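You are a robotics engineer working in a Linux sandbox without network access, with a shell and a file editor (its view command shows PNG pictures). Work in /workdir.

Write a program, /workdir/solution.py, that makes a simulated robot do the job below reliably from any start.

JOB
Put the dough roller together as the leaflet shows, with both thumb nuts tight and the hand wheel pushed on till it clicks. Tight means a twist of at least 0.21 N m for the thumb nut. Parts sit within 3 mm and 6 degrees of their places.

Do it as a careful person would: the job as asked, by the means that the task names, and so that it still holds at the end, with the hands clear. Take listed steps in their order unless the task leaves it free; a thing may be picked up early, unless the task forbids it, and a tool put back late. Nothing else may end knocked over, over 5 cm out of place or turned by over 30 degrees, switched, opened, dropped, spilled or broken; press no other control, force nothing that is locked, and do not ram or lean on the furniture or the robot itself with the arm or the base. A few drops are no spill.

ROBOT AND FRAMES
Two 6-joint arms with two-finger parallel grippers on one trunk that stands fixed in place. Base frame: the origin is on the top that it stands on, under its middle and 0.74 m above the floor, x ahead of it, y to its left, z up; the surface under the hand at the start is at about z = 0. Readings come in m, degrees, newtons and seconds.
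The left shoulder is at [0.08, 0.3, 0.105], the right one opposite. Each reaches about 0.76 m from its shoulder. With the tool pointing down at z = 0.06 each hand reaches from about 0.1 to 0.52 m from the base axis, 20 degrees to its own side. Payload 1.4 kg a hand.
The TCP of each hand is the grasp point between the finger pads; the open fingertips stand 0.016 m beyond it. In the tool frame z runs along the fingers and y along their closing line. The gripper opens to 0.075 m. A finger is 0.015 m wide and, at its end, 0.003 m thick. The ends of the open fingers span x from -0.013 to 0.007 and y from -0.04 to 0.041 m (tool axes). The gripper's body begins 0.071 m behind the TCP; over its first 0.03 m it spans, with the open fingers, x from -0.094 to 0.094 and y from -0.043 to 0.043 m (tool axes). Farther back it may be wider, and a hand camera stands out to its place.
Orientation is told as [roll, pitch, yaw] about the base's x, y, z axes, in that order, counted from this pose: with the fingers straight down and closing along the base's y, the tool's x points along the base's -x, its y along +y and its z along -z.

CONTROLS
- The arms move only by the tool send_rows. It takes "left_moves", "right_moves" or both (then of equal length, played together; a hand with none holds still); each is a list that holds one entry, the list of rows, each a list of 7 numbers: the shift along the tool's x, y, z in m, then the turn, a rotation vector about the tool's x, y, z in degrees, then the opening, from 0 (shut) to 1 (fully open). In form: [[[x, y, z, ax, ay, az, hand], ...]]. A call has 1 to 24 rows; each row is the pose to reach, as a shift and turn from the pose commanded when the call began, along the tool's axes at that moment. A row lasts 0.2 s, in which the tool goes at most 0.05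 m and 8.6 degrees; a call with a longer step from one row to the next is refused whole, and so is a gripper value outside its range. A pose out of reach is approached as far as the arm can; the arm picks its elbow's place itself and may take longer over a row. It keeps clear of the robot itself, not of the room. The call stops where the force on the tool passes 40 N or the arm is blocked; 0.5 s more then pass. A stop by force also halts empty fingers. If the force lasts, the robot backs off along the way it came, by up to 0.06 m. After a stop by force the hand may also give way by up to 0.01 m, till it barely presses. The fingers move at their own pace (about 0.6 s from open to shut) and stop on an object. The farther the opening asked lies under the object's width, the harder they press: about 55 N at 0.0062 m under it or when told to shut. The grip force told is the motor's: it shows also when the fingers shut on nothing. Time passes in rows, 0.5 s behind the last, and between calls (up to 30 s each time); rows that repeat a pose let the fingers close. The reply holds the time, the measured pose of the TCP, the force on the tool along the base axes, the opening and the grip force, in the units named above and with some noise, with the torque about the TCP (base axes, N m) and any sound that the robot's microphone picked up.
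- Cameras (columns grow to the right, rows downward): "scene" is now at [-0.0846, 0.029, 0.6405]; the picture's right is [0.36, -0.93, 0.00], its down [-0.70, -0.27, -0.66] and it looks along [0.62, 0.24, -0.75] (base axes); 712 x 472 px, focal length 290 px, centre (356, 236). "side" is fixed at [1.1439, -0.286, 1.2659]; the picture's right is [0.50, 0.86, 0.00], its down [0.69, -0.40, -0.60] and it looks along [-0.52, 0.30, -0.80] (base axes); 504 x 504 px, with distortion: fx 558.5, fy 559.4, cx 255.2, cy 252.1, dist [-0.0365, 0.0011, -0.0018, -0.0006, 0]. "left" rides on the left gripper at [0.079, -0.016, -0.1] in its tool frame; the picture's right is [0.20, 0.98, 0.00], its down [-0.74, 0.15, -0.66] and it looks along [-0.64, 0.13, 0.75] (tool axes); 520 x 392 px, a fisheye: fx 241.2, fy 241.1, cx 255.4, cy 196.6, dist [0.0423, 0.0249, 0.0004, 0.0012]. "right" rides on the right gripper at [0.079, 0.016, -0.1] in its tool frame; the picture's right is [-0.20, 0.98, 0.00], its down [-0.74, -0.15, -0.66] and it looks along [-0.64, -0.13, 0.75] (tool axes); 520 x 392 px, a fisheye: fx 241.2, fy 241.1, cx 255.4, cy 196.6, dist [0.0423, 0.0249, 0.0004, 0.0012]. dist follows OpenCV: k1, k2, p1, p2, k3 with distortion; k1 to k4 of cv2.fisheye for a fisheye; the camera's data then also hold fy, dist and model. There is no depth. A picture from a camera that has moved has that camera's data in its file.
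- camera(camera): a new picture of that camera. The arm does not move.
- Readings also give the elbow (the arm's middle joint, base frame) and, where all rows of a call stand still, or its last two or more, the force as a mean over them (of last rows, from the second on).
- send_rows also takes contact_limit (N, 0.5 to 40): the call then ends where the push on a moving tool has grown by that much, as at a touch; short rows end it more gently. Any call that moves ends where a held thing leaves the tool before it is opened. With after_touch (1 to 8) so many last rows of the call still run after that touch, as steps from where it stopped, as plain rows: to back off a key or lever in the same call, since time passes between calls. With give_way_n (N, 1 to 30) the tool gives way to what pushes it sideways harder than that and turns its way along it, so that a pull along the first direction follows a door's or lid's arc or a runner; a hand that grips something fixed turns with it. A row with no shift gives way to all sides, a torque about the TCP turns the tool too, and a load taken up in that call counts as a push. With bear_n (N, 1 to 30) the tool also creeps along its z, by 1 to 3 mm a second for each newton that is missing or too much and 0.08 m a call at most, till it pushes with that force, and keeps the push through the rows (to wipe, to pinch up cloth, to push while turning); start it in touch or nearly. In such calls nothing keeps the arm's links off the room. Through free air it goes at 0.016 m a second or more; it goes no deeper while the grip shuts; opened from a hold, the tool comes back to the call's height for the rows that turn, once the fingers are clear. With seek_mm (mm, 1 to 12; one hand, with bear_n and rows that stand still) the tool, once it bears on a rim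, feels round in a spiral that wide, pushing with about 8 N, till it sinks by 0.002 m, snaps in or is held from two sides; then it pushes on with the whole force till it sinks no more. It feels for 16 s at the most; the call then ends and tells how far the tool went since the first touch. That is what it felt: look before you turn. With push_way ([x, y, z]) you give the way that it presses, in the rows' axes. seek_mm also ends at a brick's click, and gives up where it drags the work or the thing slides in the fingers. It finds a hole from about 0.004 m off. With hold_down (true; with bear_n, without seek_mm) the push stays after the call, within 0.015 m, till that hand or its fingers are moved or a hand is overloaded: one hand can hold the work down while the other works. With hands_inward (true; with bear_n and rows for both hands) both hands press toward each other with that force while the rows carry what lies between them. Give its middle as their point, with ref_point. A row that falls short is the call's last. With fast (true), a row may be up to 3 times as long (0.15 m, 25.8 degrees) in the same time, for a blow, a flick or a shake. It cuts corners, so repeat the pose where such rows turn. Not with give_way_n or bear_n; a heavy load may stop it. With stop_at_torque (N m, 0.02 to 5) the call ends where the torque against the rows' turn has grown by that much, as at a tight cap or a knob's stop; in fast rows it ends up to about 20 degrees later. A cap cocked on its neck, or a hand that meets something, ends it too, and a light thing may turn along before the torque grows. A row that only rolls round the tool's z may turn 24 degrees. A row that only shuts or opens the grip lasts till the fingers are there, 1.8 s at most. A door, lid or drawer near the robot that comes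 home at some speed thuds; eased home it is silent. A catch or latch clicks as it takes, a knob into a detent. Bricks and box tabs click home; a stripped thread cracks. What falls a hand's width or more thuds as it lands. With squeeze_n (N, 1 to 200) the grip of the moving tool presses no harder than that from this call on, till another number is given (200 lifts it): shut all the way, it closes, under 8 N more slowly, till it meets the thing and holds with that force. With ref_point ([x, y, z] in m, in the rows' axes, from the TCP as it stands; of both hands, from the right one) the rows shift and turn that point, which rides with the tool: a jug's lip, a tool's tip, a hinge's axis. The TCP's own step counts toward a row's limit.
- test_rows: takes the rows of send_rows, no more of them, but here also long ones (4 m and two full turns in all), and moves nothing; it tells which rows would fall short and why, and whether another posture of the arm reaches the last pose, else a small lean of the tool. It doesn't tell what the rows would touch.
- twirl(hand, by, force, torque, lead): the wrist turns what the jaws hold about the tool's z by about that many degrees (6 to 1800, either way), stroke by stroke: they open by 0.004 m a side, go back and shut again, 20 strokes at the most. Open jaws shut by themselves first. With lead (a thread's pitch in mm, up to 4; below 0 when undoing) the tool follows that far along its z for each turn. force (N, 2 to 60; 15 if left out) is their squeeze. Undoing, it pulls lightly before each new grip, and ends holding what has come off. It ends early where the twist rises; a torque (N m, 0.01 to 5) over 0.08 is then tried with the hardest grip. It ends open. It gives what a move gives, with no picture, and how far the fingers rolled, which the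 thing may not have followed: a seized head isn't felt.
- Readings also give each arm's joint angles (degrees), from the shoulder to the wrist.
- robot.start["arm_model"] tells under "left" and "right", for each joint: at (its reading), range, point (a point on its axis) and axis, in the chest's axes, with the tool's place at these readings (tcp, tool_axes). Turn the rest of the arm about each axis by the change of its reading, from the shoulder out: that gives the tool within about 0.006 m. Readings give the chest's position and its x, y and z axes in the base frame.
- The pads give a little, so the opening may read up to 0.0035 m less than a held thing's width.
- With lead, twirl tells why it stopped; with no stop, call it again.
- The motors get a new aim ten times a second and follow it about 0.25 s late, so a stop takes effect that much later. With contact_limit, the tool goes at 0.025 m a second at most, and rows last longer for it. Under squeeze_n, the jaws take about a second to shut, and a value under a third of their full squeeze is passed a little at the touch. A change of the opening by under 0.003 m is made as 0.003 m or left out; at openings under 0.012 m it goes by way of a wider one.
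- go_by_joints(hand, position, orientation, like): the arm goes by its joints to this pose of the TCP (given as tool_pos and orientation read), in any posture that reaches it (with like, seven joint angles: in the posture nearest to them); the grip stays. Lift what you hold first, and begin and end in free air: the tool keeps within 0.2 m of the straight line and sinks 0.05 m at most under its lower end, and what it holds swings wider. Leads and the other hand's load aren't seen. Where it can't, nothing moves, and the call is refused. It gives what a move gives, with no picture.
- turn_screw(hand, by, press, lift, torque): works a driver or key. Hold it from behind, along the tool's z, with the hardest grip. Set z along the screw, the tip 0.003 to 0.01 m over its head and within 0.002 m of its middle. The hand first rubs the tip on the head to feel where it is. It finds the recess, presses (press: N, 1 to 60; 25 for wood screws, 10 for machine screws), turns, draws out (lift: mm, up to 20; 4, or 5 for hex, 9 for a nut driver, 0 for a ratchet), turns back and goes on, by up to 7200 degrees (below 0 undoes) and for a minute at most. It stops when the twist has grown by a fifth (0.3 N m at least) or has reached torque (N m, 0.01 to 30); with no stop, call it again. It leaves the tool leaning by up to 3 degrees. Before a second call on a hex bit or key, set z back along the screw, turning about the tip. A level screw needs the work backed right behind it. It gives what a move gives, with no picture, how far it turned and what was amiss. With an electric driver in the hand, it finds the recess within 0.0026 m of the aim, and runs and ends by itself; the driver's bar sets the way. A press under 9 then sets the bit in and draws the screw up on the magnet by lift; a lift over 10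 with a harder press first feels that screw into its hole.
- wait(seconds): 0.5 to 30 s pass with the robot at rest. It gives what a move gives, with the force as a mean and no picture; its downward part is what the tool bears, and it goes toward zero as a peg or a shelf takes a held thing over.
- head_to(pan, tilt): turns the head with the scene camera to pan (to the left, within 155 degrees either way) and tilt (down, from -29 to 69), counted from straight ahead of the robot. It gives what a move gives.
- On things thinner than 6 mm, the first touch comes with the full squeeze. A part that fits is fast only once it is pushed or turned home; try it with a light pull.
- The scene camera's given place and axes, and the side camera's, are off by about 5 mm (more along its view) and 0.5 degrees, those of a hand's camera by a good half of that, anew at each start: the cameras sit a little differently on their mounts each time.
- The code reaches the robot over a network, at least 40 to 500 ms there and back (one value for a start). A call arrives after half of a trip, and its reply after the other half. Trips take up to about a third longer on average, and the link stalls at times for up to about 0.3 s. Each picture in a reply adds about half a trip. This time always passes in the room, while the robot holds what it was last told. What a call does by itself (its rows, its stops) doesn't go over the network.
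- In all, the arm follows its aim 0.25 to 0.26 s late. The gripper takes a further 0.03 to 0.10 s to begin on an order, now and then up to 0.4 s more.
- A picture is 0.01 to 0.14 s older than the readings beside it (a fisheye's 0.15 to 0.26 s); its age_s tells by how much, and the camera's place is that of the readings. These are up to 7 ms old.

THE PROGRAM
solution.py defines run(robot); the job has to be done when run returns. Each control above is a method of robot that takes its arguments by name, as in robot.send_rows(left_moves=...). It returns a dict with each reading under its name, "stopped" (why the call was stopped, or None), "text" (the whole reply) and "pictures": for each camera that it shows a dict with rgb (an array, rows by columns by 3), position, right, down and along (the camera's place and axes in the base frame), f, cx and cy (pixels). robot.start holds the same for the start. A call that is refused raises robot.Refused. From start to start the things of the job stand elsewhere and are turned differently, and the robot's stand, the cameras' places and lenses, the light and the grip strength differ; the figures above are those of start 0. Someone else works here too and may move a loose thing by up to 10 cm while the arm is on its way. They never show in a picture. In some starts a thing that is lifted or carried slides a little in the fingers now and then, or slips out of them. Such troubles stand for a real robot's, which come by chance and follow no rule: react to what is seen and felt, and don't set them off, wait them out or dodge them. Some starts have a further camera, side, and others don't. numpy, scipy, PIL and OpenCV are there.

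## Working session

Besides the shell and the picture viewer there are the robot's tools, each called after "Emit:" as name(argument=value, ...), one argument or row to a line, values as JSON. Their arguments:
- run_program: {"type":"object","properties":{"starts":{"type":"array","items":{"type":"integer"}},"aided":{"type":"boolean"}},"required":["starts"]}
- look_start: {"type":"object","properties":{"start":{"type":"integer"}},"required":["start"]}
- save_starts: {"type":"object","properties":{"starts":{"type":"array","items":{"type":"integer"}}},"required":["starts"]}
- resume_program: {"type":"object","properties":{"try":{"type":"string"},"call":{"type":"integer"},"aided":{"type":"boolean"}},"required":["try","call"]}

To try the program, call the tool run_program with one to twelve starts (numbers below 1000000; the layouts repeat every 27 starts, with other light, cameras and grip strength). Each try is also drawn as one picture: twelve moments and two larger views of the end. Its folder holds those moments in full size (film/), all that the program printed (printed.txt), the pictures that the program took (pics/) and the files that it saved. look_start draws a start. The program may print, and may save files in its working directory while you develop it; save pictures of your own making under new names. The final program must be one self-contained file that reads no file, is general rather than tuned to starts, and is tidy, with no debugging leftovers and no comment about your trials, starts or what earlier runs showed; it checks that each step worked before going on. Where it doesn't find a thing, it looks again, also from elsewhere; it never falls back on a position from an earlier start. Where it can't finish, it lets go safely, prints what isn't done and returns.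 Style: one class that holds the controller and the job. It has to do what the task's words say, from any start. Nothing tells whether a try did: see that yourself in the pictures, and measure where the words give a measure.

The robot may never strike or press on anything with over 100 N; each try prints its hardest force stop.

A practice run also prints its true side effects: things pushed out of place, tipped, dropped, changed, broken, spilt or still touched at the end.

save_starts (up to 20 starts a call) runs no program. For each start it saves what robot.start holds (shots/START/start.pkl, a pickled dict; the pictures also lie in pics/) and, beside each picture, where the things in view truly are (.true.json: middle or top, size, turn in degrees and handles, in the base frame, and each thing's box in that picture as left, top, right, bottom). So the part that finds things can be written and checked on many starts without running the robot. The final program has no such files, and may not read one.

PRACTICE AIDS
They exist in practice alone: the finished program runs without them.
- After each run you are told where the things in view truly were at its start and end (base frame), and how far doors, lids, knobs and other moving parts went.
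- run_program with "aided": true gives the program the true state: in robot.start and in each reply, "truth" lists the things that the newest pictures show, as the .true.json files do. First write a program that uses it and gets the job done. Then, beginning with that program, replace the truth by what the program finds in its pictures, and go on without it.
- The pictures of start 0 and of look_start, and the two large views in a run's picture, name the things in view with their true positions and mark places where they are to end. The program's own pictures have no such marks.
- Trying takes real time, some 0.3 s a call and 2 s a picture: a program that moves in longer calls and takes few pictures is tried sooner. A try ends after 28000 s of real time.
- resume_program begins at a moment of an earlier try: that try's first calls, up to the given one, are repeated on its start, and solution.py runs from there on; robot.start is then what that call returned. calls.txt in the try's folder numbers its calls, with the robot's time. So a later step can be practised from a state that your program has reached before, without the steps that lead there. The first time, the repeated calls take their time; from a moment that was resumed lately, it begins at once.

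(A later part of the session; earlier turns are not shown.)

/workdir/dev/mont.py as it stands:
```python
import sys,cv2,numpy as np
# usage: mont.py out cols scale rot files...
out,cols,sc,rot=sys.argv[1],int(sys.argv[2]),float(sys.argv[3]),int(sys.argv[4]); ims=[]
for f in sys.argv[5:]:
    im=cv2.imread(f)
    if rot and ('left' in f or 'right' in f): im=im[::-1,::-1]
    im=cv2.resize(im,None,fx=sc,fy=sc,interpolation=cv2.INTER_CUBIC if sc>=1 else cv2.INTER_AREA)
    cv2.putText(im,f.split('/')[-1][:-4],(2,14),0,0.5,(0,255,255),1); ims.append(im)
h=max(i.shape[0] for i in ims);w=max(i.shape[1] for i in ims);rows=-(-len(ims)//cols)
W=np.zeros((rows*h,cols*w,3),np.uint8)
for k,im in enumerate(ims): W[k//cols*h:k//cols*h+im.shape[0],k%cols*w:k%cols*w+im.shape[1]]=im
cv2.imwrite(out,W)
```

```bash
cd /workdir; cat src/d_vision.py; cat dev/build.py dev/log.sh
```

```text
# ---------------------------------------------------------------- pictures

def ramp(value, zero, one):
    return np.clip((value - zero) / (one - zero), 0, 1)


def view_of(picture):
    """A picture made ready for fitting: its lens, its colours, and where it is usable."""
    rgb = picture["rgb"].astype(np.float32)
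    axes = np.array([picture["right"], picture["down"], picture["along"]], float).T
    view = Record(pose=pose(rot(rotvec(axes)), picture["position"]), fisheye=picture.get("model") == "fisheye",
                  focal=np.array([picture["f"], picture.get("fy", picture["f"])]),
                  centre=np.array([picture["cx"], picture["cy"]]), dist=picture.get("dist"), rgb=picture["rgb"],
                  sees=lambda P: P[:, 2] > 0.02)
    view.colour = cv2.GaussianBlur(rgb @ np.float32([[1 / 3, 1.2, 0.5], [1 / 3, -1.2, 0.5], [1 / 3, 0, -1]]), (0, 0), 0.6)
    view.free = np.zeros(rgb.shape[:2], np.uint8)
    view.free[2:-2, 2:-2] = 1
    if view.fisheye:
        view.free[norm(np.indices(rgb.shape[:2]).T - view.centre[::-1], axis=-1).T > 285] = 0
    view.whole = view.free.copy()
    return view


def tints_of(view):
    """For each tint, how much each pixel looks like it rather than like the wooden table."""
    rgb, usable = view.rgb.astype(np.float32), view.free > 0
    r, g, b = np.moveaxis(np.log(cv2.GaussianBlur(rgb, (0, 0), 0.8) + 25), -1, 0)
    light, red, yellow = (r + g + b) / 3, 1.6 * (r - g), 1.2 * ((r + g) / 2 - b)
    grey = usable & (np.abs(red) < 0.22) & (np.abs(yellow) < 0.25) & (light > 4.0)
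    if grey.sum() > 500:
        red, yellow = red - np.percentile(red[grey], 20), yellow - np.percentile(yellow[grey], 15)
    wood = np.float32(usable & (light > 4.3) & (red > 0.15) & (red < 0.75) & (yellow > 0.17) & (yellow < 1.6 * red) & (yellow > 0.8 * red))
    wide = [cv2.GaussianBlur(cv2.resize(wood * a, None, fx=0.25, fy=0.25, interpolation=cv2.INTER_AREA), (0, 0), 5)
            + 0.01 * np.median(a[wood > 0] if wood.any() else a) for a in (light, red, yellow, 1 + 0 * light)]
    table = [cv2.resize(a / wide[3], rgb.shape[1::-1]) for a in wide[:3]]
    light, hue = light - table[0], (red + yellow) / np.maximum(table[1] + table[2], 0.3)
    tints = np.zeros((6,) + rgb.shape[:2], np.float32)
    tints[WHITE] = ramp(hue, 0.65, 0.35) * ramp(yellow, -0.25, -0.15) * ramp(light, -0.2, 0.1)
    tints[RED] = ramp(red - table[1], 0.1, 0.35) * ramp(red - yellow, 0.05, 0.2)
    tints[BLUE] = ramp(yellow, -0.05, -0.2)
    tints[BLACK] = ramp(hue + 0.5 * np.minimum(light + 0.2, 0), 0.7, 0.4) * ramp(yellow, -0.25, -0.1) * ramp(light, 0.15, -0.15)
    shine = ramp(light, 0.08, 0.22) * ramp(hue + light, 0.55, 0.8)
    tints[BRASS] = np.maximum(ramp(yellow - table[2], 0.12, 0.3), shine) * ramp(hue, 0.15, 0.35) * ramp(red - yellow, 0.3, 0.15)
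    return tints


def project(view, P):
    """Pixels of points in the camera's frame."""
    if not view.fisheye:
        return P[..., :2] / np.maximum(P[..., 2:], 1e-3) * view.focal + view.centre
    off = np.hypot(P[..., 0], P[..., 1]) + 1e-12
    angle = np.minimum(np.arctan2(off, P[..., 2]), 1.4)
    bent = angle * np.polyval([*view.dist[::-1], 1], angle * angle)
    return P[..., :2] * (bent / off)[..., None] * view.focal + view.centre


def sample(image, pixels):
    flat = pixels.astype(np.float32).reshape(len(pixels), -1, 2)
    return cv2.remap(image, flat, None, cv2.INTER_LINEAR).reshape(pixels.shape[:-1] + image.shape[2:])


def read(view, T, P):
    """The colours along a band of points on a thing at T (base frame), its mean tints, and whether all of it is seen."""
    pixels = project(view, apply(inv(view.pose) @ T, P))
    return Record(colour=sample(view.colour, pixels).mean(1), tints=[sample(t, pixels).mean() for t in view.tints],
                  seen=sample(view.free, pixels).min() > 0)


def finger_lines(side, width):
    return (FINGERS + np.array([[Y], [-Y]]) * width / 2) * [1, side, 1]


def hide(view, P, border=2):
    """Marks the picture as unusable within the hull of these points (camera frame)."""
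    hull = cv2.convexHull(np.int32(np.clip(project(view, P), -5000, 5000).round()))
    cv2.fillPoly(view.free, [hull], 0)
    cv2.polylines(view.free, [hull], True, 0, 2 * border)


def hide_hand(view, side, width, mount):
    share = np.linspace(0, 1, 5)[:, None, None]
    body = np.array([[8, -62, -68], [8, 0, -68], [8, 62, -68], [8, 62, -110], [8, -62, -110]]) / 1e3
    roots = [line[0] + np.array([[6, 0, 0], [-90, 0, 0], [6, -line[0, 1] * 1e3, 0], [-90, -line[0, 1] * 1e3, 0]]) / 1e3
             for line in finger_lines(side, width)]
    for corners in (*finger_lines(side, width), body, *roots):
        hide(view, apply(inv(mount), (corners * share + np.roll(corners, 1, 0) * (1 - share)).reshape(-1, 3)))


def hide_balls(view, balls):
    """Marks the picture as unusable behind these balls (base frame)."""
    P = apply(inv(view.pose), balls[:, :3])
    for pixel, depth, radius in zip(project(view, P), P[:, 2], balls[:, 3]):
        if depth > 0.1 and norm(pixel) < 3000:
            cv2.circle(view.free, tuple(map(int, pixel)), int(1.15 * view.focal[0] * radius / depth + 4), 0, -1)


def past_fingers(P, eye, width):
    """Which points (tool frame) the hand's camera sees beside or before the fingers."""
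    seen = P[:, 2] > -0.06
    for axis, level in ((0, 0.007), (1, width / 2), (1, -width / 2)):
        share = (level - eye[axis]) / (P[:, axis] - eye[axis] + 1e-12)
        x, y, z = (eye + share[:, None] * (P - eye)).T * 1e3
        thick = np.interp(-z, [-15, 12, 50], [3, 8, 24])
        inside = (z < 16) & (x < 7.5) & (x > np.interp(-z, [-16, 2, 33, 68], [-6, -22, -48, -82]))
        inside &= (np.abs(y) > 500 * width - 0.8) & (np.abs(y) < 500 * width + thick + 1)
        seen &= ~(inside & (share > 0) & (share < 1.004))
    return seen


def finger_edges(side, width):
    """Points on the fingers' outlines: place, tangent and weight, as edges_in gives them."""
    P, tangent = [], []
    for line, (k, count) in product(finger_lines(side, width), ((0, 5), (1, 20), (2, 10), (4, 14), (5, 10))):
        P.append(line[k] + np.linspace(0.1, 0.9, count)[:, None] * (line[k + 1] - line[k]))
        tangent.append(np.tile(0.002 * unit(line[k + 1] - line[k]), (count, 1)))
    return np.vstack(P), np.vstack(tangent), np.ones(sum(map(len, P)))


def find_mount(view, side, width):
    """Where the hand's camera sits in the tool frame, from the fingers that it sees."""
    nominal = inv(np.diag([1, side, 1, 1]) @ MOUNT @ np.diag([side, 1, 1, 1]))
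    edges = P, tangent, _ = finger_edges(side, width)
    pixels = project(view, apply(nominal, P))
    normals = unit(project(view, apply(nominal, P + 0.01 * tangent)) - pixels)[:, ::-1] * [1, -1]
    middles = pixels.reshape(2, -1, 2).mean(1).repeat(len(P) // 2, 0)
    normals *= np.sign(((pixels - middles) * normals).sum(1))[:, None]
    shifts = np.array(list(product(np.arange(-0.012, 0.0121, 0.0015), repeat=3)))
    pixels = project(view, apply(nominal, P + shifts[:, None]))
    light = np.log(cv2.GaussianBlur(view.colour[..., 0], (0, 0), 1.0) + 15)
    contrast = np.clip(sample(light, pixels + 2 * normals) - sample(light, pixels - 2 * normals), -0.3, 0.3).mean(1)
    found = align(view, edges, nominal @ shift(shifts[contrast.argmax()]), nominal, variance(3, 3, 3, 0.2, 0.2, 0.2), (3, 2, 2, 1.5))
    return inv(found.pose), found.quality


def edges_in(view, shape, T, others=()):
    """The visible edge points of a shape at pose T; `others` are (shape, pose) that may hide them. Camera frame."""
    index, P, _ = seen_edges(shape, inv(T)[:3, 3])
    rays = apply(T, P)
    keep = np.flatnonzero((sample(view.free, project(view, rays)) > 0) & view.sees(rays)) if len(P) else index
    for other, where in others:
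        back = inv(where)
        keep = keep[ray_hits(other, back[:3, 3], rays[keep] @ back[:3, :3].T).min(1) > 0.997]
    return P[keep], shape.tangent[index[keep]] * shape.step, shape.weight[index[keep]]


def match(view, pixels, normals, reach):
    """The offset along each normal to the likeliest edge in the picture, and how clear that edge is."""
    step = 0.5 if reach < 4 else 1.0
    across = np.arange(-reach - 1.5 * step - 0.5, reach + 1.5 * step + 0.51, step)
    along = np.multiply.outer([-1.0, 0, 1], normals[:, ::-1] * [1, -1]).swapaxes(0, 1)
    strip = sample(view.colour, pixels[:, None, None] + across[:, None, None] * normals[:, None, None] + along[:, None]).mean(2)
    k = round(1 / step)
    slope = norm(strip[:, k:] - strip[:, :-k], axis=-1) / (strip[..., 0].mean(1, keepdims=True) + 25)
    across = (across[k:] + across[:-k]) / 2
    peak = (slope[:, 1:-1] >= slope[:, 2:]) & (slope[:, 1:-1] > slope[:, :-2])
    best = (peak * np.sqrt(np.minimum(slope[:, 1:-1], 0.2)) * np.exp(-(across[1:-1] / reach) ** 2)).argmax(1) + 1
    rows = np.arange(len(best))
    a, b, c = (slope[rows, best + k] for k in (-1, 0, 1))
    offset = across[best] + step * np.clip(0.5 * (a - c) / (a - 2 * b + c - 1e-9), -0.5, 0.5)
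    return offset, ramp(b, 0.015, 0.075) * peak[rows, best - 1] * (sample(view.free, pixels + offset[:, None] * normals) > 0)


def align(view, edges, T, prior, spread, reaches):
    """Moves pose T till the edge points lie on the picture's edges. `spread` is the prior's covariance.

    A seventh unknown lets the outline swell by a fraction of a pixel, as blur makes it do."""
    P, tangent, weight = edges
    if len(P) < 8:
        return Record(pose=T, quality=0.0, support=0.0, information=np.zeros((6, 6)))
    stiffness = np.eye(7) / 0.2 ** 2
    stiffness[:6, :6] = np.linalg.inv(spread)
    for reach in reaches:
        Q = apply(T, P)
        pixels = project(view, Q)
        run = (project(view, Q + 0.01 * tangent @ T[:3, :3].T) - pixels) * 100
        normals = unit(run)[:, ::-1] * [1, -1]
        offset, clear = match(view, pixels, normals, reach)
        share = weight * np.minimum(1, norm(run, axis=1) / 2)
        slope = np.stack([((project(view, Q + 1e-5 * e) - pixels) * normals).sum(1) * 1e5 for e in T[:3, :3].T], 1)
        swell = (slope * (P - P.mean(0))).sum(1)
        J = np.column_stack([slope, np.cross(P, slope), unit(swell) * np.sqrt(len(P))])
        back, d = np.r_[gap(np.eye(4), inv(T) @ prior), 0], np.zeros(7)
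        for scale in (0.6, 0.6, 0.25, 0.25, 0.25):
            trust = share * clear / (1 + ((offset - J @ d) / max(0.5, reach * scale)) ** 2) ** 2
            H = (J.T * trust) @ J
            d = np.linalg.solve(H + stiffness, J.T @ (trust * offset) + stiffness @ back)
        T = T @ twist(d[:6])
    support = (share * clear * (np.abs(offset - J @ d) < 0.8)).sum()
    return Record(pose=T, quality=support / share.sum(), support=support,
                  information=H[:6, :6] - np.outer(H[6, :6], H[6, :6]) / (H[6, 6] + stiffness[6, 6]))


def fit(view, shape, T, spread, others=(), prior=None, wide=False):
    prior = T if prior is None else prior
    for reaches in [(14, 10, 7)] * wide + [(4, 3, 3), (2, 2, 1.5)]:
        found = align(view, edges_in(view, shape, T, others), T, prior, spread, reaches)
        T = found.pose
    return found


def agreement(view, shape, poses, depth):
    """For each pose (camera frame), how well the colours change across the shape's outline."""
    eyes = inv(poses)[:, :3, 3] - shape.centre
    _, first, group = np.unique(np.round(np.column_stack([4 * unit(eyes), 2 * np.log2(norm(eyes, axis=1))])),
                                axis=0, return_index=True, return_inverse=True)
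    marks = np.float32([outline(shape, eye + shape.centre) for eye in eyes[first]])[group]
    poses, stack, score, usable = np.float32(poses), view.tints.reshape(6, -1), 0, True
    height, width = view.free.shape
    for way in (-1, 1):
        pixels = project(view, apply(poses, marks[..., :3] + way * depth * marks[..., 3:6]))
        cell = np.int32(np.clip(pixels[..., 1] + 0.5, 0, height - 1)) * width + np.int32(np.clip(pixels[..., 0] + 0.5, 0, width - 1))
        score, usable = score - way * stack[marks[..., 6].astype(int), cell], usable & (view.free.ravel()[cell] > 0)
    return (score * usable).sum(1) / np.maximum(usable.sum(1), 0.6 * usable.shape[1])


def climb(view, shape, poses, spread, rounds=5, count=300):
    """A random search round these poses (camera frame), narrowing as it goes. Gives the best and its score."""
    random, root = np.random.default_rng(0), np.linalg.cholesky(spread + 1e-14 * np.eye(6))
    pixel = norm(apply(poses[0], shape.centre)) / view.focal[0]
    reach = np.sqrt(np.diag(spread)[:3].max() + np.diag(spread)[3:].max() * shape.extent.max() ** 2 / 2)
    for k in range(rounds):
        steps = random.normal(size=(count, 6)) @ root.T * 0.55 ** k
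        poses = np.concatenate([poses, poses[np.arange(count) % len(poses)] @ pose(rot(steps[:, 3:]), steps[:, :3])])
        score = agreement(view, shape, poses, float(np.clip(reach * 0.55 ** k / 2, 1.5 * pixel, 0.008)))
        poses = poses[np.argsort(-score)[:8]]
    return poses[0], score.max()


def variance(*sigma):
    """A pose's covariance from its spread: three lengths in mm, three angles in degrees."""
    return np.diag(np.r_[np.array(sigma[:3]) / 1e3, rad(sigma[3:])] ** 2)


def spot(view, kind, centre, radius, count, allowed=None):
    """Looks for things of a kind that stand on the table round `centre`. Gives fits in the base frame, best first."""
    shape, rest, eye = SHAPES[kind], RESTS[kind], inv(view.pose)
    size = norm(shape.extent[:2])
    step = float(np.clip(size / 6, 0.005, 0.012))
    grid = np.array(list(product(np.arange(-radius, radius + step, step), repeat=2))) + centre[:2]
    main = max(shape.solids, key=lambda s: (s.tint != PLAIN) * s.half.prod() * (norm(s.mid[:2]) < 0.02))
    grid = np.column_stack([grid, 0 * grid[:, 0] + apply(rest, main.mid)[2]])
    pixels = project(view, apply(eye, grid)).reshape(round(len(grid) ** 0.5), -1, 2)
    likely = np.where(sample(view.free, pixels) > 0, sample(view.tints[main.tint], pixels), size > 0.15).ravel() > 0.3
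    grid = grid[likely | (kind in ("leaflet", "frame"))]
    grid = grid[allowed(grid)] if allowed and len(grid) else grid
    if not len(grid):
        return []
    period = PERIODS.get(kind, 2 * np.pi)
    yaws = np.arange(-period / 2, period / 2, min(1.6 * step / size, 0.5))
    pick = np.random.default_rng(0).permutation(len(grid) * len(yaws))[:30000]
    spots = np.column_stack([grid[pick // len(yaws), :2], yaws[pick % len(yaws)]])
    poses = eye @ planar(*spots.T) @ rest
    score = np.concatenate([agreement(view, shape, poses[k:k + 3000], min(0.8 * step, 0.008)) for k in range(0, len(poses), 3000)])
    turn = np.degrees(yaws[1] - yaws[0]) if len(yaws) > 1 else 0.1
    level = np.kron(np.eye(2), rest[:3, :3].T)
    found = []
    while len(found) < count and score.max() > 0.15:
        close = norm(spots[:, :2] - spots[score.argmax(), :2], axis=1) < max(0.03, 0.35 * size)
        tries, left = [], np.where(close, score, -1)
        while len(tries) < 3 and left.max() > 0.65 * score.max():
            best = left.argmax()
            T, colour = climb(view, shape, poses[best:best + 1], level @ variance(*[step * 1e3] * 2, 1.5, 0, 0, turn) @ level.T, 4, 150)
            tries.append(fit(view, shape, T, level @ variance(5, 5, 2, 0.5, 0.5, 8) @ level.T))
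            tries[-1].colour = colour
            left[np.abs(wrap(spots[:, 2] - spots[best, 2], period)) < 0.6] = -1
        found.append(max(tries, key=lambda f: f.quality + 2 * f.colour))
        found[-1].pose = view.pose @ found[-1].pose
        score[close] = -1
    return sorted(found, key=lambda f: -f.quality - f.colour)


def spot_tins(view, xs, ys):
    """Looks for tins by their edges alone, since they mirror the table's colour. Gives poses in the base frame."""
    shape, eye = SHAPES["tin"], view.pose[:3, 3]
    x, y = np.array(list(product(xs, ys))).T
    poses = inv(view.pose) @ planar(x, y, np.arctan2(y - eye[1], x - eye[0]))
    _, P, out = seen_edges(shape, inv(poses)[:, :3, 3].mean(0))
    inner, outer = (project(view, apply(poses, P + way * 0.005 * out)) for way in (-1, 1))
    a, b = sample(view.colour, inner), sample(view.colour, outer)
    contrast = np.minimum(norm(a - b, axis=-1) / (a[..., 0] + b[..., 0] + 50), 0.1)
    score, found = (contrast * sample(view.free, inner) * sample(view.free, outer)).mean(1), []
    for _ in range(3):
        close = np.hypot(x - x[score.argmax()], y - y[score.argmax()]) < 0.1
        fits = [fit(view, shape, T, variance(10, 10, 2, 0.3, 0.3, 0.1)) for T in poses[np.argsort(-score * close)[:4]]]
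        found.append(max(fits, key=lambda f: f.quality * f.support))
        score[close] = 0
    return [view.pose @ f.pose for f in found if f.quality > 0.42 and f.support > 70]


"""python3 dev/build.py [parts=N] [resume=state.pkl] [script=file] [v=1] | final"""
import sys,glob,base64
o=dict(a.split('=') for a in sys.argv[1:] if '=' in a)
s=''.join(open(f).read() for f in sorted(glob.glob('/workdir/src/*.py')))
if 'final' not in sys.argv:
    s+=open('/workdir/dev/harness.py').read()
    s+='\nPARTS, VERBOSE, RESUME = %s, %s, %r\n'%(o.get('parts',99),o.get('v',0),base64.b64encode(open(glob.glob(o['resume'])[0],'rb').read()).decode() if 'resume' in o else None)
    import pickle
    only={}
    for item in o.get('only','').split(';'):
        if item:
            st,kinds=item.split(':');d=pickle.load(open(f'/workdir/shots/{st}/start.pkl','rb'))
            only[tuple(round(v,3) for v in d['left_tool_pos']+d['right_tool_pos'])]=kinds.split(',')
    s+='ONLY = %r\nCAP = %s\n'%(only,o.get('cap',2400))
    if 'script' in o: s+=open(o['script']).read()
compile(s,'s','exec');open('/workdir/solution.py','w').write(s)
#!/bin/bash
# log.sh run [from] [to] [width]
grep -v "joints allow\|stops so far\|clock: " /workdir/runs/$1/log.txt | sed 's/ err \[.*//; s/  */ /g' | awk -v a=${2:-0} -v b=${3:-99999} '($1+0>=a && $1+0<=b) || $1+0==0' | cut -c1-${4:-190}
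```

```bash
cd /workdir; wc runs/025_start2/log.txt; grep -v -E "^\s*$" runs/025_start2/log.txt | cut -c1-170 | grep -n -E "inspect|tighten|screw|put_in|stroke|check" | head -70
```

```text
  401  6821 37012 runs/025_start2/log.txt
24:  25   put_in
44:  48   inspect bridge q [0.36 0.45 0.45 0.56 0.57] n 373 [ 2.01 -0.   22.29  0.43 -7.1  -0.18]
52:  56   put_in
160: 190   put_in
267: 324   put_in
287: 345   inspect nut q [0.74 0.27 0.34] n 47 [ 0.13 -0.05  7.3   0.05  0.47 -0.  ]
288: 345   stroke left 42.0 [ 0.17  0.39 -0.91]
289: 345   stroke right 0.0 None
293: 349   inspect nut q [0.81 0.83 0.81] n 58 [ 0.02 -0.02  7.54 -0.45 -0.   -0.  ]
297: 356   inspect nut q [0.81 0.82 0.81] n 59 [-0.03 -0.02  7.45 -0.49 -0.03 -0.  ]
301: 362   inspect nut q [0.83 0.83 0.83] n 60 [ 0.    0.01  7.19 -0.57  0.11  0.  ]
305: 368   inspect nut q [0.81 0.8  0.8 ] n 59 [-0.07  0.01  7.09 -0.51 -0.05  0.  ]
309: 374   inspect nut q [0.82 0.82 0.83] n 59 [-0.06  0.02  6.93 -0.55 -0.22 -0.  ]
313: 380   inspect nut q [0.81 0.81 0.81] n 58 [-0.04  0.04  6.92 -0.48 -0.04 -0.  ]
317: 386   inspect nut q [0.82 0.82 0.8 ] n 59 [-0.13  0.03  6.67 -0.49 -0.21  0.  ]
321: 392   inspect nut q [0.81 0.8  0.82] n 59 [-0.15  0.05  6.65 -0.61  0.09  0.  ]
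325: 398   inspect nut q [0.81 0.8  0.8 ] n 58 [-0.13  0.04  6.41 -0.38 -0.07  0.  ]
329: 404   inspect nut q [0.81 0.82 0.8 ] n 59 [-0.2   0.04  6.31 -0.45 -0.09  0.  ]
333: 410   inspect nut q [0.8  0.81 0.81] n 58 [-0.15  0.07  6.14 -0.44 -0.17  0.  ]
337: 416   inspect nut q [0.8  0.81 0.8 ] n 58 [-0.18  0.06  6.03 -0.48 -0.19 -0.  ]
341: 422   inspect nut q [0.82 0.81 0.82] n 59 [-0.15  0.05  5.92 -0.63 -0.11  0.  ]
345: 428   inspect nut q [0.79 0.79 0.79] n 57 [-0.15  0.07  5.81 -0.49 -0.19  0.  ]
349: 434   inspect nut q [0.82 0.81 0.81] n 59 [-0.16  0.06  5.62 -0.7  -0.24  0.  ]
353: 440   inspect nut q [0.78 0.77 0.77] n 57 [-0.22  0.07  5.6  -0.39 -0.3  -0.  ]
357: 446   inspect nut q [0.81 0.82 0.8 ] n 59 [-0.17  0.06  5.47 -0.27 -0.13  0.  ]
361: 452   inspect nut q [0.8  0.82 0.8 ] n 58 [-0.11  0.07  5.41 -0.48 -0.21 -0.  ]
365: 458   inspect nut q [0.78 0.79 0.79] n 57 [-0.1   0.04  5.12 -0.24 -0.13  0.  ]
369: 464   inspect nut q [0.79 0.8  0.78] n 57 [-0.12  0.07  5.02 -0.16 -0.23  0.  ]
373: 470   inspect nut q [0.8  0.78 0.79] n 58 [-0.11  0.04  4.88 -0.18  0.01  0.  ]
377: 476   inspect nut q [0.78 0.78 0.78] n 57 [-0.02  0.05  4.85 -0.17  0.   -0.  ]
381: 482   inspect nut q [0.82 0.83 0.83] n 59 [-0.01  0.01  4.68 -0.43 -0.04  0.  ]
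385: 488   inspect nut q [0.79 0.79 0.78] n 57 [-0.04  0.02  4.51 -0.45 -0.   -0.  ]
389: 494   inspect nut q [0.83 0.83 0.81] n 61 [-0.03  0.03  4.41 -0.27 -0.2  -0.  ]
393: 500   inspect nut q [0.81 0.82 0.81] n 59 [ 0.    0.03  4.23 -0.07  0.2  -0.  ]
397: 506   inspect nut q [0.8 0.8 0.8] n 58 [ 0.11 -0.    4.21 -0.28  0.35 -0.  ]
```

```bash
cd /workdir; dev/log.sh 025_start2 20 130 150; ls runs/025_start2 | head -20; ls runs/025_start2/film
```

```text
 0 only ['bridge', 'nut', 'strip']
 0 sight left frame q 0.77 n 1076 [ 0.09 -0.29 -0.06 -0.03 -0. -0.02]
 20 trim False [-0.6 1.34 4.81 1.09 -0.18 0.05] -> [-0.6 1.34 4.81 1.09 -0.18 0.05]
 23 trim True [-0.29 0.17 -3.7 0.01 0.07 0.08] -> [-0.91 -1.07 -3.84 -0.6 0.17 -0.12]
 25 picked True F [ 0. -1. -5.] w 21.7
 25 put_in
 25 route left 3 to [ 14. -1. 98. 86. -36. -84.]
 28 held True q 0.70 n 338 [0.04 0.54 2.58 0.12 0.96 0.45]
 28 sight left frame q 0.81 n 562 [-0.05 -1.73 -0.34 -0.14 0.16 -0.05]
 30 held True q 0.70 n 337 [-1.49 0.53 4.79 1.49 1.48 0.49]
 30 sight left frame q 0.81 n 610 [ 0.01 -0.81 -0.26 -0.08 0.14 0.02]
 33 trim True [ 2.47 -0.02 8.91 0.35 1.01 -0.47] -> [-0.31 -2.13 0.11 -0.88 4.64 -0.45]
 34 held True q 0.74 n 357 [-0.18 0.04 0.26 0.35 0.04 0.14]
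 34 sight left frame q 0.79 n 605 [ 0.28 -0.3 -0.15 -0.02 0.08 0.07]
 37 trim True [ 0.02 -1.9 0.52 -0.84 4.99 -0.46] -> [-0.02 -0.38 -0.14 -0.46 5.35 0.22]
 38 held True q 0.74 n 352 [ 0.02 0.17 0.21 -0.13 -0.09 -0.16]
 38 sight left frame q 0.79 n 596 [ 0.06 -0.77 -0.24 -0.05 0.12 -0.03]
 40 trim True [ 0.12 -0.78 -0.05 -0.55 5.22 0.05] -> [-0.15 0.15 -0.51 -0.35 5.24 -0.05]
 40 let_down from [-1.16 -0.41 29.79 0.63 -6.62 0.06]
 42 held True q 0.62 n 319 [-0.05 -0.06 0.11 -0.2 0. -0.02]
 42 sight left frame q 0.79 n 593 [-0.81 -0.86 -0.51 0. 0.21 -0.11]
 43 let_down True at [ 5.25 -4.79 16.32 -2.4 -3.54 0.19] F [0. 2. 7.] w 21.7
 43 let_go
 47 put True
 48 sight left frame q 0.68 n 735 [-0.77 -0.85 -0.65 -0.08 0.22 -0.05]
 48 inspect bridge q [0.36 0.45 0.45 0.56 0.57] n 373 [ 2.01 -0. 22.29 0.43 -7.1 -0.18]
 48 ===== nut [ 28.3 116. 145. ] clock 118.1 real 187
 48 pick left nut at [523.95 83.88 -1.29] yaw -3 merit 0.00 z [ 0.34 0. -0.94] stop None
 48 route left 1 to [-26. 55. 36. 73. 7. -19.]
 50 sight left nut q 0.78 n 47 [-8.35 3.29 -1.31 0.08 0.19 -0.02]
 53 trim True [ 3.56 1.28 8.89 -0.23 -1.36 0.36] -> [ 1.65 1.32 1.48 -0.11 -0.37 0.25]
 54 trim False [ 0.59 1.16 -1.59 0.11 -0.09 0.12] -> [ 0.59 1.16 -1.59 0.11 -0.09 0.12]
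 56 picked True F [-6. 3. -4.] w 30.0
 56 put_in
 56 route left 2 to [13. -2. 86. 78. -2. 5.]
 58 held True q 0.62 n 37 [-0.96 0.44 -0.07 -0.14 -0.35 -0.01]
 58 sight left frame q 0.77 n 433 [ 0.25 0.78 -0.92 0.12 0.11 0.02]
 60 held False q 0.49 n 29 [0. 0. 0. 0. 0. 0.]
 60 sight left frame q 0.75 n 475 [ 0.43 0.5 -0.52 0.06 0.04 0.05]
 63 trim True [ 3.35 1.76 -3.72 0.02 0.44 -0.1 ] -> [ 6.32 4.61 -2.17 0.89 -0.46 0.18]
 64 held False q 0.54 n 32 [0. 0. 0. 0. 0. 0.]
 64 sight left frame q 0.79 n 519 [ 0.48 1.85 -0.93 0.25 0.08 0.08]
 67 trim True [ 6.45 5.65 -2.33 1.13 -0.4 0.23] -> [ 3.44 2.62 -3.67 0.23 -0.71 -0.02]
 68 held False q 0.52 n 30 [0. 0. 0. 0. 0. 0.]
 68 sight left frame q 0.77 n 484 [ 0.4 0.81 -0.81 0.17 0.07 -0.04]
 71 trim True [ 3.69 1.86 -3.83 0.18 -0.7 -0.16] -> [ 3.83 1.29 -3.77 0.5 -2.58 -0.03]
 71 let_down from [-7.39 -2.41 23.95 -0.24 1.35 0.03]
 74 held False q 0.47 n 28 [0. 0. 0. 0. 0. 0.]
 74 sight left frame q 0.79 n 479 [ 0.33 1.14 -0.86 0.15 0.09 0.11]
 74 let_down False at [-7.02 -2.44 24.47 -1.07 4.75 -0.15] F [-1. -2. 12.] w 30.0
 76 held True q 0.55 n 33 [ 0.12 0.03 0.05 0.2 -0.78 0.1 ]
 76 sight left frame q 0.73 n 436 [ 0.33 1.03 -0.44 0.17 0.02 0.06]
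 79 trim True [ 5.03 1.5 -3.81 0.43 -1.42 0.34] -> [ 4.98 1.94 -3.99 0.71 -2.8 0.37]
 80 held True q 0.48 n 28 [ 0.54 -0.21 -0.43 0.06 1.15 0.01]
 80 sight left frame q 0.74 n 460 [-0.24 0.21 -0.35 0.12 0.05 -0.11]
 83 trim True [ 5.44 1.52 -4.27 0.94 -3.89 0.2 ] -> [ 5.38 0.61 -4.09 0.77 -5.23 0.8 ]
 84 held False q 0.52 n 31 [0. 0. 0. 0. 0. 0.]
 84 sight left frame q 0.76 n 455 [-0.05 -0.01 -0.62 0.08 0.07 -0.1 ]
 87 trim True [ 5.68 0.48 -4.54 0.74 -5.2 0.79] -> [ 5.46 0.67 -4.36 0.58 -4.2 -0.03]
 88 held False q 0.50 n 30 [0. 0. 0. 0. 0. 0.]
 88 sight left frame q 0.74 n 466 [-0.09 -0.35 -0.51 0.05 0.07 -0.1 ]
 91 trim True [ 5.48 0.34 -4.38 0.56 -4.18 -0.05] -> [ 5.55 -2.17 -4.61 0.17 -4.13 -0.28]
 91 let_down from [-7.63 1.36 24.79 0.09 2.91 0.27]
 94 held False q 0.49 n 29 [0. 0. 0. 0. 0. 0.]
 94 sight left frame q 0.80 n 477 [ 0.13 -0.27 -0.21 -0.03 0.03 0.01]
 94 let_down False at [-7.75 1.21 24.95 -0.38 6.11 -0.41] F [-3. -2. 10.] w 30.0
 96 held True q 0.50 n 29 [ 0.12 -0.08 -0.17 -0. 0.15 0.01]
 96 sight left frame q 0.73 n 445 [ 0.48 -0.74 0.34 -0.12 -0.05 0.06]
 99 trim True [ 4.17 -2.07 -4.14 -0.04 -2.6 -0.02] -> [ 4.07 -0.87 -4.26 0.44 -3.34 0.01]
 100 held False q 0.50 n 29 [0. 0. 0. 0. 0. 0.]
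 100 sight left frame q 0.74 n 472 [ 0.08 -1.66 0.39 -0.13 -0.03 -0.14]
 103 trim True [ 4.18 -1.95 -4.23 0.4 -3.33 -0.21] -> [ 4.21 -1.72 -4.2 0.76 -3.89 -0.21]
 104 held True q 0.54 n 32 [ 0.16 -0.06 -0.23 0.08 -0.05 -0.03]
 104 sight left frame q 0.75 n 468 [ 0.26 -1.07 0.36 -0.09 -0.06 -0.03]
 107 trim True [ 4.3 -1.24 -4.3 0.86 -3.87 -0.11] -> [ 4.22 -1.45 -4.57 1.11 -4.95 -0.19]
 108 held False q 0.41 n 24 [0. 0. 0. 0. 0. 0.]
 108 sight left frame q 0.75 n 458 [ 0.25 -0.64 0.22 -0.06 -0.02 0.02]
 111 trim True [ 4.24 -1.18 -4.62 1.14 -4.91 -0.14] -> [ 3.99 -0.1 -4.3 1.02 -4.02 -0.03]
 111 let_down from [-7.59 -0.96 24.49 -0.75 2.79 0.03]
 114 held False q 0.44 n 26 [0. 0. 0. 0. 0. 0.]
 114 sight left frame q 0.80 n 499 [ 0.16 -1.02 -0.02 -0.11 0.02 -0.06]
 114 let_down False at [-8.03 0.01 25.24 -1.38 5.99 -0.05] F [-2. 1. 11.] w 30.0
 116 held True q 0.49 n 30 [ 0.26 0.08 -0.34 -0.06 0.09 0.01]
 116 sight left frame q 0.71 n 454 [ 0.3 -0.95 0.03 -0.06 -0.03 -0.14]
 119 trim True [ 3.25 -1.04 -4.47 0.41 -2.08 -0.72] -> [ 3.37 -0.74 -4.5 0.58 -2.87 -0.08]
 120 held True q 0.50 n 30 [ 0.07 -0.11 -0.13 0.02 0.03 0.01]
 120 sight left frame q 0.73 n 468 [ 0.15 -1.1 0.08 -0.07 -0.01 -0.09]
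 123 trim True [ 3.3 -0.87 -4.57 0.58 -2.88 -0.04] -> [ 3.4 -0.86 -4.7 0.87 -3.65 0.03]
 124 held True q 0.52 n 31 [ 0.06 -0.03 -0.14 0. 0.21 0. ]
 124 sight left frame q 0.76 n 473 [ 0.06 -1.05 0.26 -0.08 -0.04 -0.12]
 127 trim True [ 3.4 -0.86 -4.64 0.89 -3.9 -0.02] -> [ 3.69 -0.91 -4.74 1.06 -4.38 -0.09]
 128 held False q 0.52 n 31 [0. 0. 0. 0. 0. 0.]
 128 sight left frame q 0.75 n 466 [ 0.04 -0.88 0.28 -0.08 -0.03 -0.04]
calls.txt
data.pkl
film
film.png
log.txt
o0000.jpg
o0001.jpg
o0019.jpg
o0028.jpg
o0030.jpg
o0034.jpg
o0038.jpg
o0042.jpg
o0048.jpg
o0050.jpg
o0058.jpg
o0060.jpg
o0064.jpg
o0068.jpg
o0074.jpg
00_0s.png
01_29s.png
02_66s.png
03_118s.png
04_171s.png
05_242s.png
06_340s.png
07_473s.png
08_616s.png
09_762s.png
10_891s.png
11_1001s.png
```

```bash
cd /workdir; python3 dev/mont.py tmp/m.png 2 0.7 0 runs/025_start2/o0038.jpg runs/025_start2/o0042.jpg runs/025_start2/o0048.jpg runs/025_start2/o0345.jpg; dev/log.sh 025_start2 175 350 150 | grep -v "sight\|held\|trim"
```

```text
 0 only ['bridge', 'nut', 'strip']
 176 put_down
 176 route left 2 to [-26. 50. 47. 66. 8. -19.]
 180 let_go
 183 put False
 183 pick left nut at [513.03 85.32 -2.61] yaw -3 merit -0.14 z [ 0.42 0. -0.91] stop None
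 183 route left 1 to [-27. 43. 58. 58. 9. -20.]
 190 picked True F [ 4. -2. -0.] w 30.0
 190 put_in
 190 route left 2 to [ 18. -3. 88. 79. -19. 47.]
 205 let_down from [-8.38 -1.73 23.62 -0.6 -0.32 0.2 ]
 208 let_down False at [-8.25 -2.62 23.58 -0.88 3.01 1.37] F [-2. 1. 13.] w 30.0
 225 let_down from [-8.14 -2.25 23.66 -0.96 3.14 -0.15]
 228 let_down False at [-9.49 -1.92 24.08 -0.14 7.03 3.54] F [-2. 3. 13.] w 30.0
 245 let_down from [-9.99 -2.35 23.72 -0.55 2.93 -0.65]
 248 let_down False at [-14.61 0.48 26.93 3.03 7.09 -5.08] F [-2. 1. 10.] w 30.0
 265 let_down from [-11.88 -3.07 24.2 -2.98 2.62 -0.51]
 268 let_down False at [-11.89 -3.3 24.19 -3.59 5.78 0.45] F [-1. 2. 13.] w 30.0
 285 let_down from [-11.26 -1.86 23.93 -0.61 5.05 -0.27]
 288 let_down False at [-11.51 -1.73 24.2 -0.25 8.07 0.45] F [-1. 1. 14.] w 30.0
 305 let_down from [-12.17 -0.79 23.9 -0.42 4.03 0.33]
 308 let_down False at [-11.57 -1.98 24.09 -0.61 7.62 1.01] F [-1. 1. 14.] w 30.0
 310 put_down
 310 route left 2 to [-28. 42. 63. 54. 12. -20.]
 314 let_go
 317 put False
 317 pick left nut at [508.52 82.55 -2.25] yaw -3 merit -0.15 z [ 0.42 0. -0.91] stop None
 324 picked True F [ 0. -0. -0.] w 30.2
 324 put_in
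 324 route left 2 to [ 8. -3. 89. 77. 16. -37.]
 337 let_down from [-2.3 -2.32 21.11 -0.28 -1.96 0.3 ]
 340 let_down True at [-0.8 -1.05 8.49 -1.34 0.82 -0.91] F [-2. -2. 5.] w 30.2
 340 let_go
 344 put True
 345 inspect nut q [0.74 0.27 0.34] n 47 [ 0.13 -0.05 7.3 0.05 0.47 -0. ]
 345 stroke left 42.0 [ 0.17 0.39 -0.91]
 345 stroke right 0.0 None
 345 route left 1 to [ 6. 3. 83. 88. 23. -67.]
 349 inspect nut q [0.81 0.83 0.81] n 58 [ 0.02 -0.02 7.54 -0.45 -0. -0. ]
```

View /workdir/tmp/m.png

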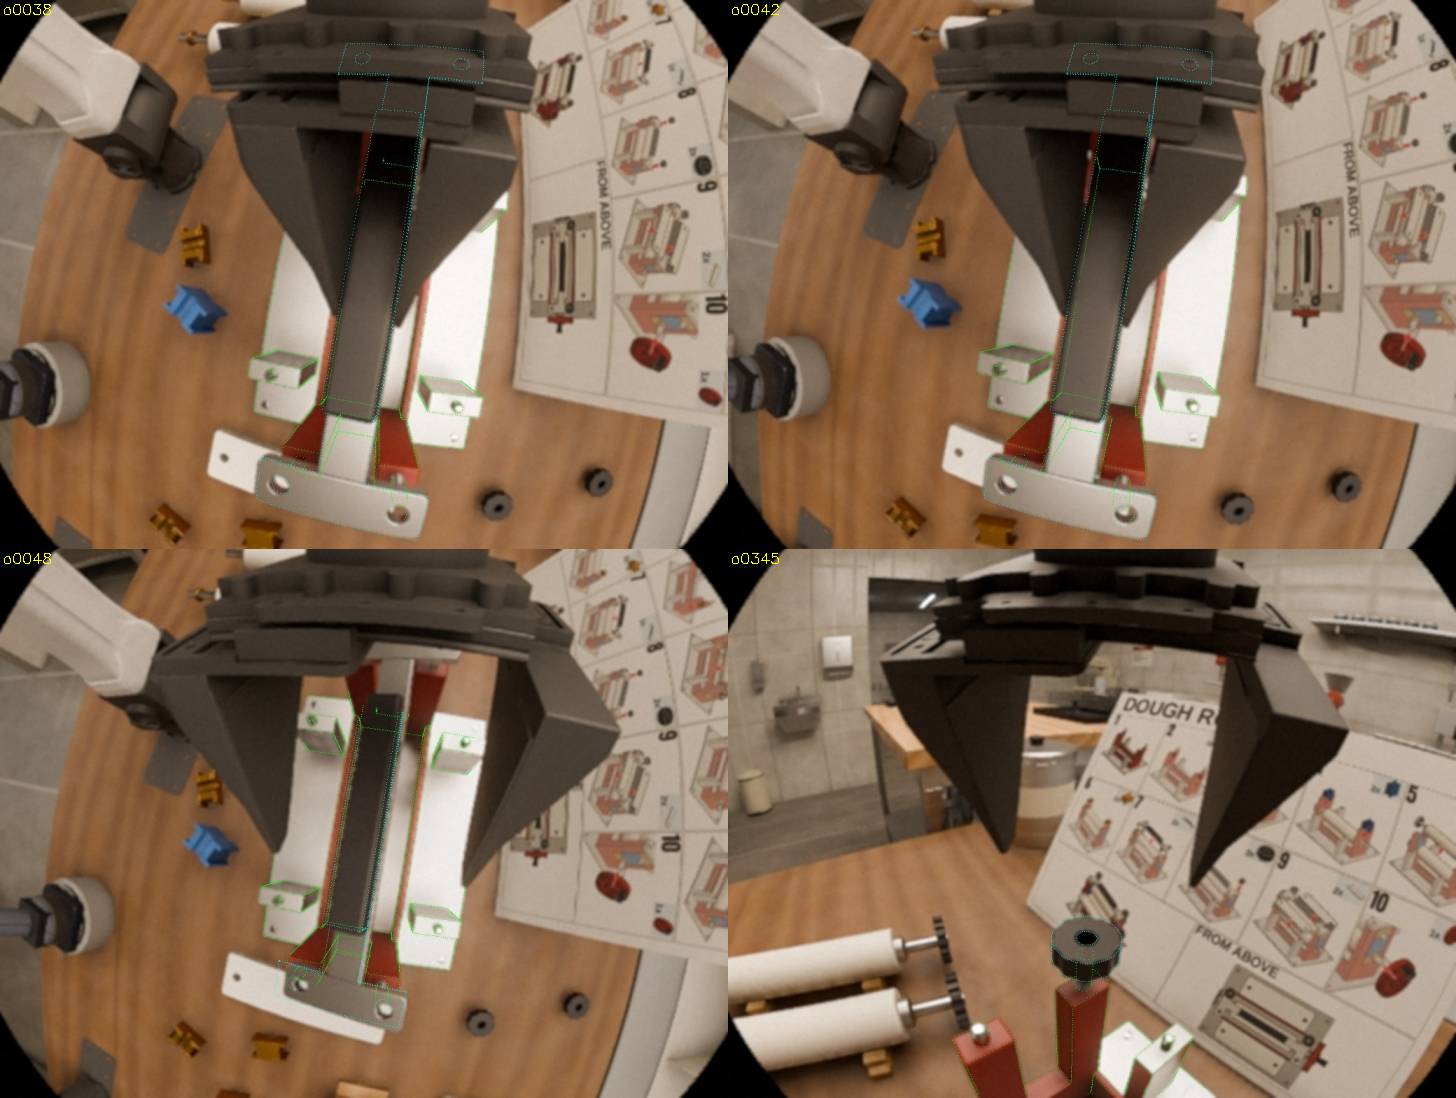

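```bash
cd /workdir; for s in 8 17; do echo == $s; dev/log.sh 025_start$s 0 9999 150 | grep -v "sight\|held\|trim\|route\|turned\|step" | awk '/inspect nut/{printf "%s ", $(NF-3); next}{print}'; done; dev/log.sh 025_start10 0 9999 150 | grep  "let_down\|inspect"
```

```text
== 8
 0 only ['bridge', 'nut']
 4 tins []
 4 search ['bearing', 'drive roller']
 9 tins [array([ 631., -455.])]
 9 known upper(387,472) drive(407,394) wheel(421,-236) plate(387,-118) plate(625,-167) bridg(418,617) block(255,-4) block(529,-245) cap(268,-202) cap(
 9 missing {}
 9 ===== bridge [ 0. 0. 135.9] clock 22.0 real 33
 9 pick left bridge at [418.42 617.21 0.25] yaw 74 merit -1.45 z [-0. -0.42 -0.91] stop None
 17 picked True F [ 1. 2. -4.] w 21.7
 17 put_in
 33 let_down from [-0.14 0.18 30.19 -0.24 -1.15 -0.02]
 36 let_down True at [-0.07 -2.51 6.08 -1.3 -0.81 -0.11] F [6. 1. 1.] w 21.7
 36 let_go
 40 put True
 41 inspect bridge q [0.76 0.75 0.73 0.41 0.32] n 557 [ 0.16 -0.47 1.66 0.45 3.68 0.02]
 41 ===== nut [ 28.3 116. 145. ] clock 88.3 real 123
 41 pick left nut at [ 251.67 -120.59 -1.62] yaw -3 merit -0.06 z [ 0.42 0. -0.91] stop None
 51 picked True F [ 2. -6. 1.] w 30.0
 51 put_in
 61 let_down from [-4.01 0.15 20.09 -1.33 -1.96 0.24]
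 64 let_down True at [ 1.63 -0.97 6.88 -0.56 -0.03 -0.39] F [ 0. -1. 1.] w 30.0
 64 let_go
 68 put True
0.63  69 stroke left 140.0 [ 0.35 0.61 -0.71]
 69 stroke right 0.0 None
1.06 0.56 0.77 0.66 0.73 0.78 0.8 0.81 0.84 0.86 0.95 0.81 0.7 0.9 1.03 0.97 0.72 0.92  185 tighten 0.42000000000000004
 188 ===== nut [ 28.3 -116. 145. ] clock 421.0 real 697
 188 pick right nut at [ 313.33 -311.09 1.16] yaw -3 merit -0.20 z [ 0.47 0.17 -0.87] stop None
 196 picked True F [ 1. -2. -0.] w 30.2
 196 put_in
 211 let_down from [-2.45 -1.47 20.8 -1.62 -1.22 -0.7 ]
 214 let_down False at [ 0.45 0.37 13.47 -1.63 -0.86 -0.31] F [-7. -6. -6.] w 30.2
 218 let_down from [-1.34 -0.78 21.19 0.55 0.13 -0.05]
 221 let_down True at [-0.13 0.45 8.41 -0.5 1.17 0.98] F [-7. -3. -4.] w 30.2
 221 let_go
 225 put True
-0.89  226 stroke left 112.0 [ 0.67 0.22 -0.71]
 226 stroke right 133.0 [-0.16 0.75 -0.64]
-1.15 1.16 -2.8 -2.33 -1.49 -1.37 -1.42 -1.64 -1.29 -1.79 -1.45 -2.02 -1.96 -1.33 -2.11 -1.66 -1.56 -1.82 -1.78 -0.94  394 tighten 0.47
 399 END fitted 3 clock 857.5 real 1642
== 17
 0 only ['bridge', 'nut', 'strip']
 4 tins [array([ 277., -743.])]
 4 search ['bearing', 'drive roller']
 9 tins [array([ 277., -743.]), array([ 588., -480.]), array([ 819., -491.])]
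 9 known upper(360,365) drive(354,284) wheel(415,-214) plate(217,-458) plate(621,-207) bridg(347,549) block(449,-309) block(572,-50) cap(267,-137) bea
 11 tins [array([ 277., -743.]), array([ 588., -480.]), array([ 819., -491.])]
 11 known upper(360,365) drive(354,284) wheel(415,-214) plate(217,-458) plate(621,-207) bridg(347,549) block(449,-309) block(572,-50) cap(267,-137) be
 11 missing {}
 11 ===== bridge [ 0. 0. 135.9] clock 25.9 real 38
 11 pick left bridge at [347.85 549.33 -3.18] yaw -91 merit -1.82 z [ 0. 0.71 -0.71] stop None
 17 picked True F [ 0. -1. -5.] w 21.6
 17 put_in
 31 let_down from [-0.62 0.67 28.81 0.38 -1.44 0.05]
 34 let_down True at [-0.44 -1.64 1.86 -0.88 -0.56 -0.09] F [4. 0. 2.] w 21.6
 34 let_go
 38 put True
 39 inspect bridge q [0.74 0.72 0.45 0.42 0.41] n 328 [-0.29 0.11 2.07 -0.37 -1.39 -0.01]
 39 ===== nut [ 28.3 116. 145. ] clock 79.0 real 132
 39 pick left nut at [248.69 31.15 1.29] yaw -3 merit -0.01 z [ 0.42 0. -0.91] stop None
 45 picked True F [-0. 2. -1.] w 30.0
 45 put_in
 53 let_down from [-3.95 0.33 21.03 -0.13 -0.44 0.13]
 56 let_down True at [-2.14 0.44 8.63 0.01 1.74 0.11] F [-6. 2. -1.] w 30.0
 56 let_go
 60 put True
0.36  61 stroke left 133.0 [ 0.35 0.46 -0.82]
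 61 stroke right 35.0 [ 0.21 0.74 -0.64]
-0.52 0.12 -0.49 -0.19 -0.29 -0.29 -0.06 -0.26 -0.06 -0.09 -0.12 -0.71 -0.23  186 tighten 0.07999999999999999
-0.27 -0.33 -0.56  242 tighten 0.10999999999999999
-0.43 -0.45 -0.76 -0.32  271 tighten 0.37
 274 ===== nut [ 28.3 -116. 145. ] clock 472.7 real 846
 274 pick right nut at [ 176.34 -134.18 -4.06] yaw -3 merit -0.07 z [ 0.4 -0.14 -0.91] stop None
 283 picked True F [ 0. -0. -0.] w 30.4
 283 put_in
 289 let_down from [-3.09 -1.05 18.54 0.18 -0.84 -0.23]
 292 let_down False at [-2.37 -0.76 14.48 -0.16 0.92 -0.18] F [-3. -1. -2.] w 30.4
 294 let_down from [-2.02 -0.79 22.01 -0.46 0.82 -0.32]
 297 let_down False at [ 2.48 2.57 14.99 -0.4 0.07 0.1 ] F [-1. 0. 1.] w 30.4
 306 let_down from [-3.71 -0.31 21.6 -0.39 1.14 -0.26]
 309 let_down False at [ 2.35 2.59 15.38 -1.15 0.79 7.61] F [1. 2. 1.] w 30.4
 315 let_down from [-4.66 -0.14 22.62 1. 0.61 0.34]
 318 let_down False at [ 0.58 2.63 15.44 0.96 0.73 0.57] F [-2. -1. -0.] w 30.4
 324 let_down from [-0.31 -0.67 21.69 0.31 0.45 0.49]
 327 let_down True at [ 2.72 -0.34 6.46 -0.55 -0.24 0.9 ] F [-6. -4. -1.] w 30.4
 327 let_go
 331 put True
-0.48  332 stroke left 112.0 [ 0.67 0.22 -0.71]
 332 stroke right 140.0 [-0.23 0.67 -0.71]
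0.73 0.31 0.61 0.44 0.58 0.63 0.43 0.5 0.35 0.41 0.37 0.45 0.64 0.35 0.49 0.62 0.42 0.39  481 tighten 1.2000000000000002
 485 END fitted 3 clock 882.0 real 1814
 35 let_down from [-1.44 0.12 28.4 -0.4 -0.61 -0.18]
 38 let_down True at [ 0.93 0.1 3.15 -0.21 -0.95 0.12] F [2. 0. 2.] w 21.8
 43 inspect bridge q [0.59 0.58 0.39 0.39 0.34] n 307 [ 0.33 0.23 2.9 0.27 -0.73 0.24]
 63 let_down from [ 0.61 0.02 18.47 0.13 -1.34 -0.03]
 66 let_down True at [ 0.87 -0.2 4.11 -0.81 -0.76 0.41] F [ 4. -3. 4.] w 53.6
 71 inspect plate q [0.6 0.6 0.6] n 247 [-0.29 -0.1 0.17 1.08 -0.12 -0. ]
 102 let_down from [-0.27 -0.28 16.79 -0.95 -0.55 -0.51]
 105 let_down True at [-0.62 -0.75 3.4 -0.63 -0.46 -0.27] F [ 1. -1. 4.] w 53.6
 110 inspect plate q [0.66 0.66 0.66] n 197 [-0.23 0.02 1.25 -0.95 0.31 -0.22]
```

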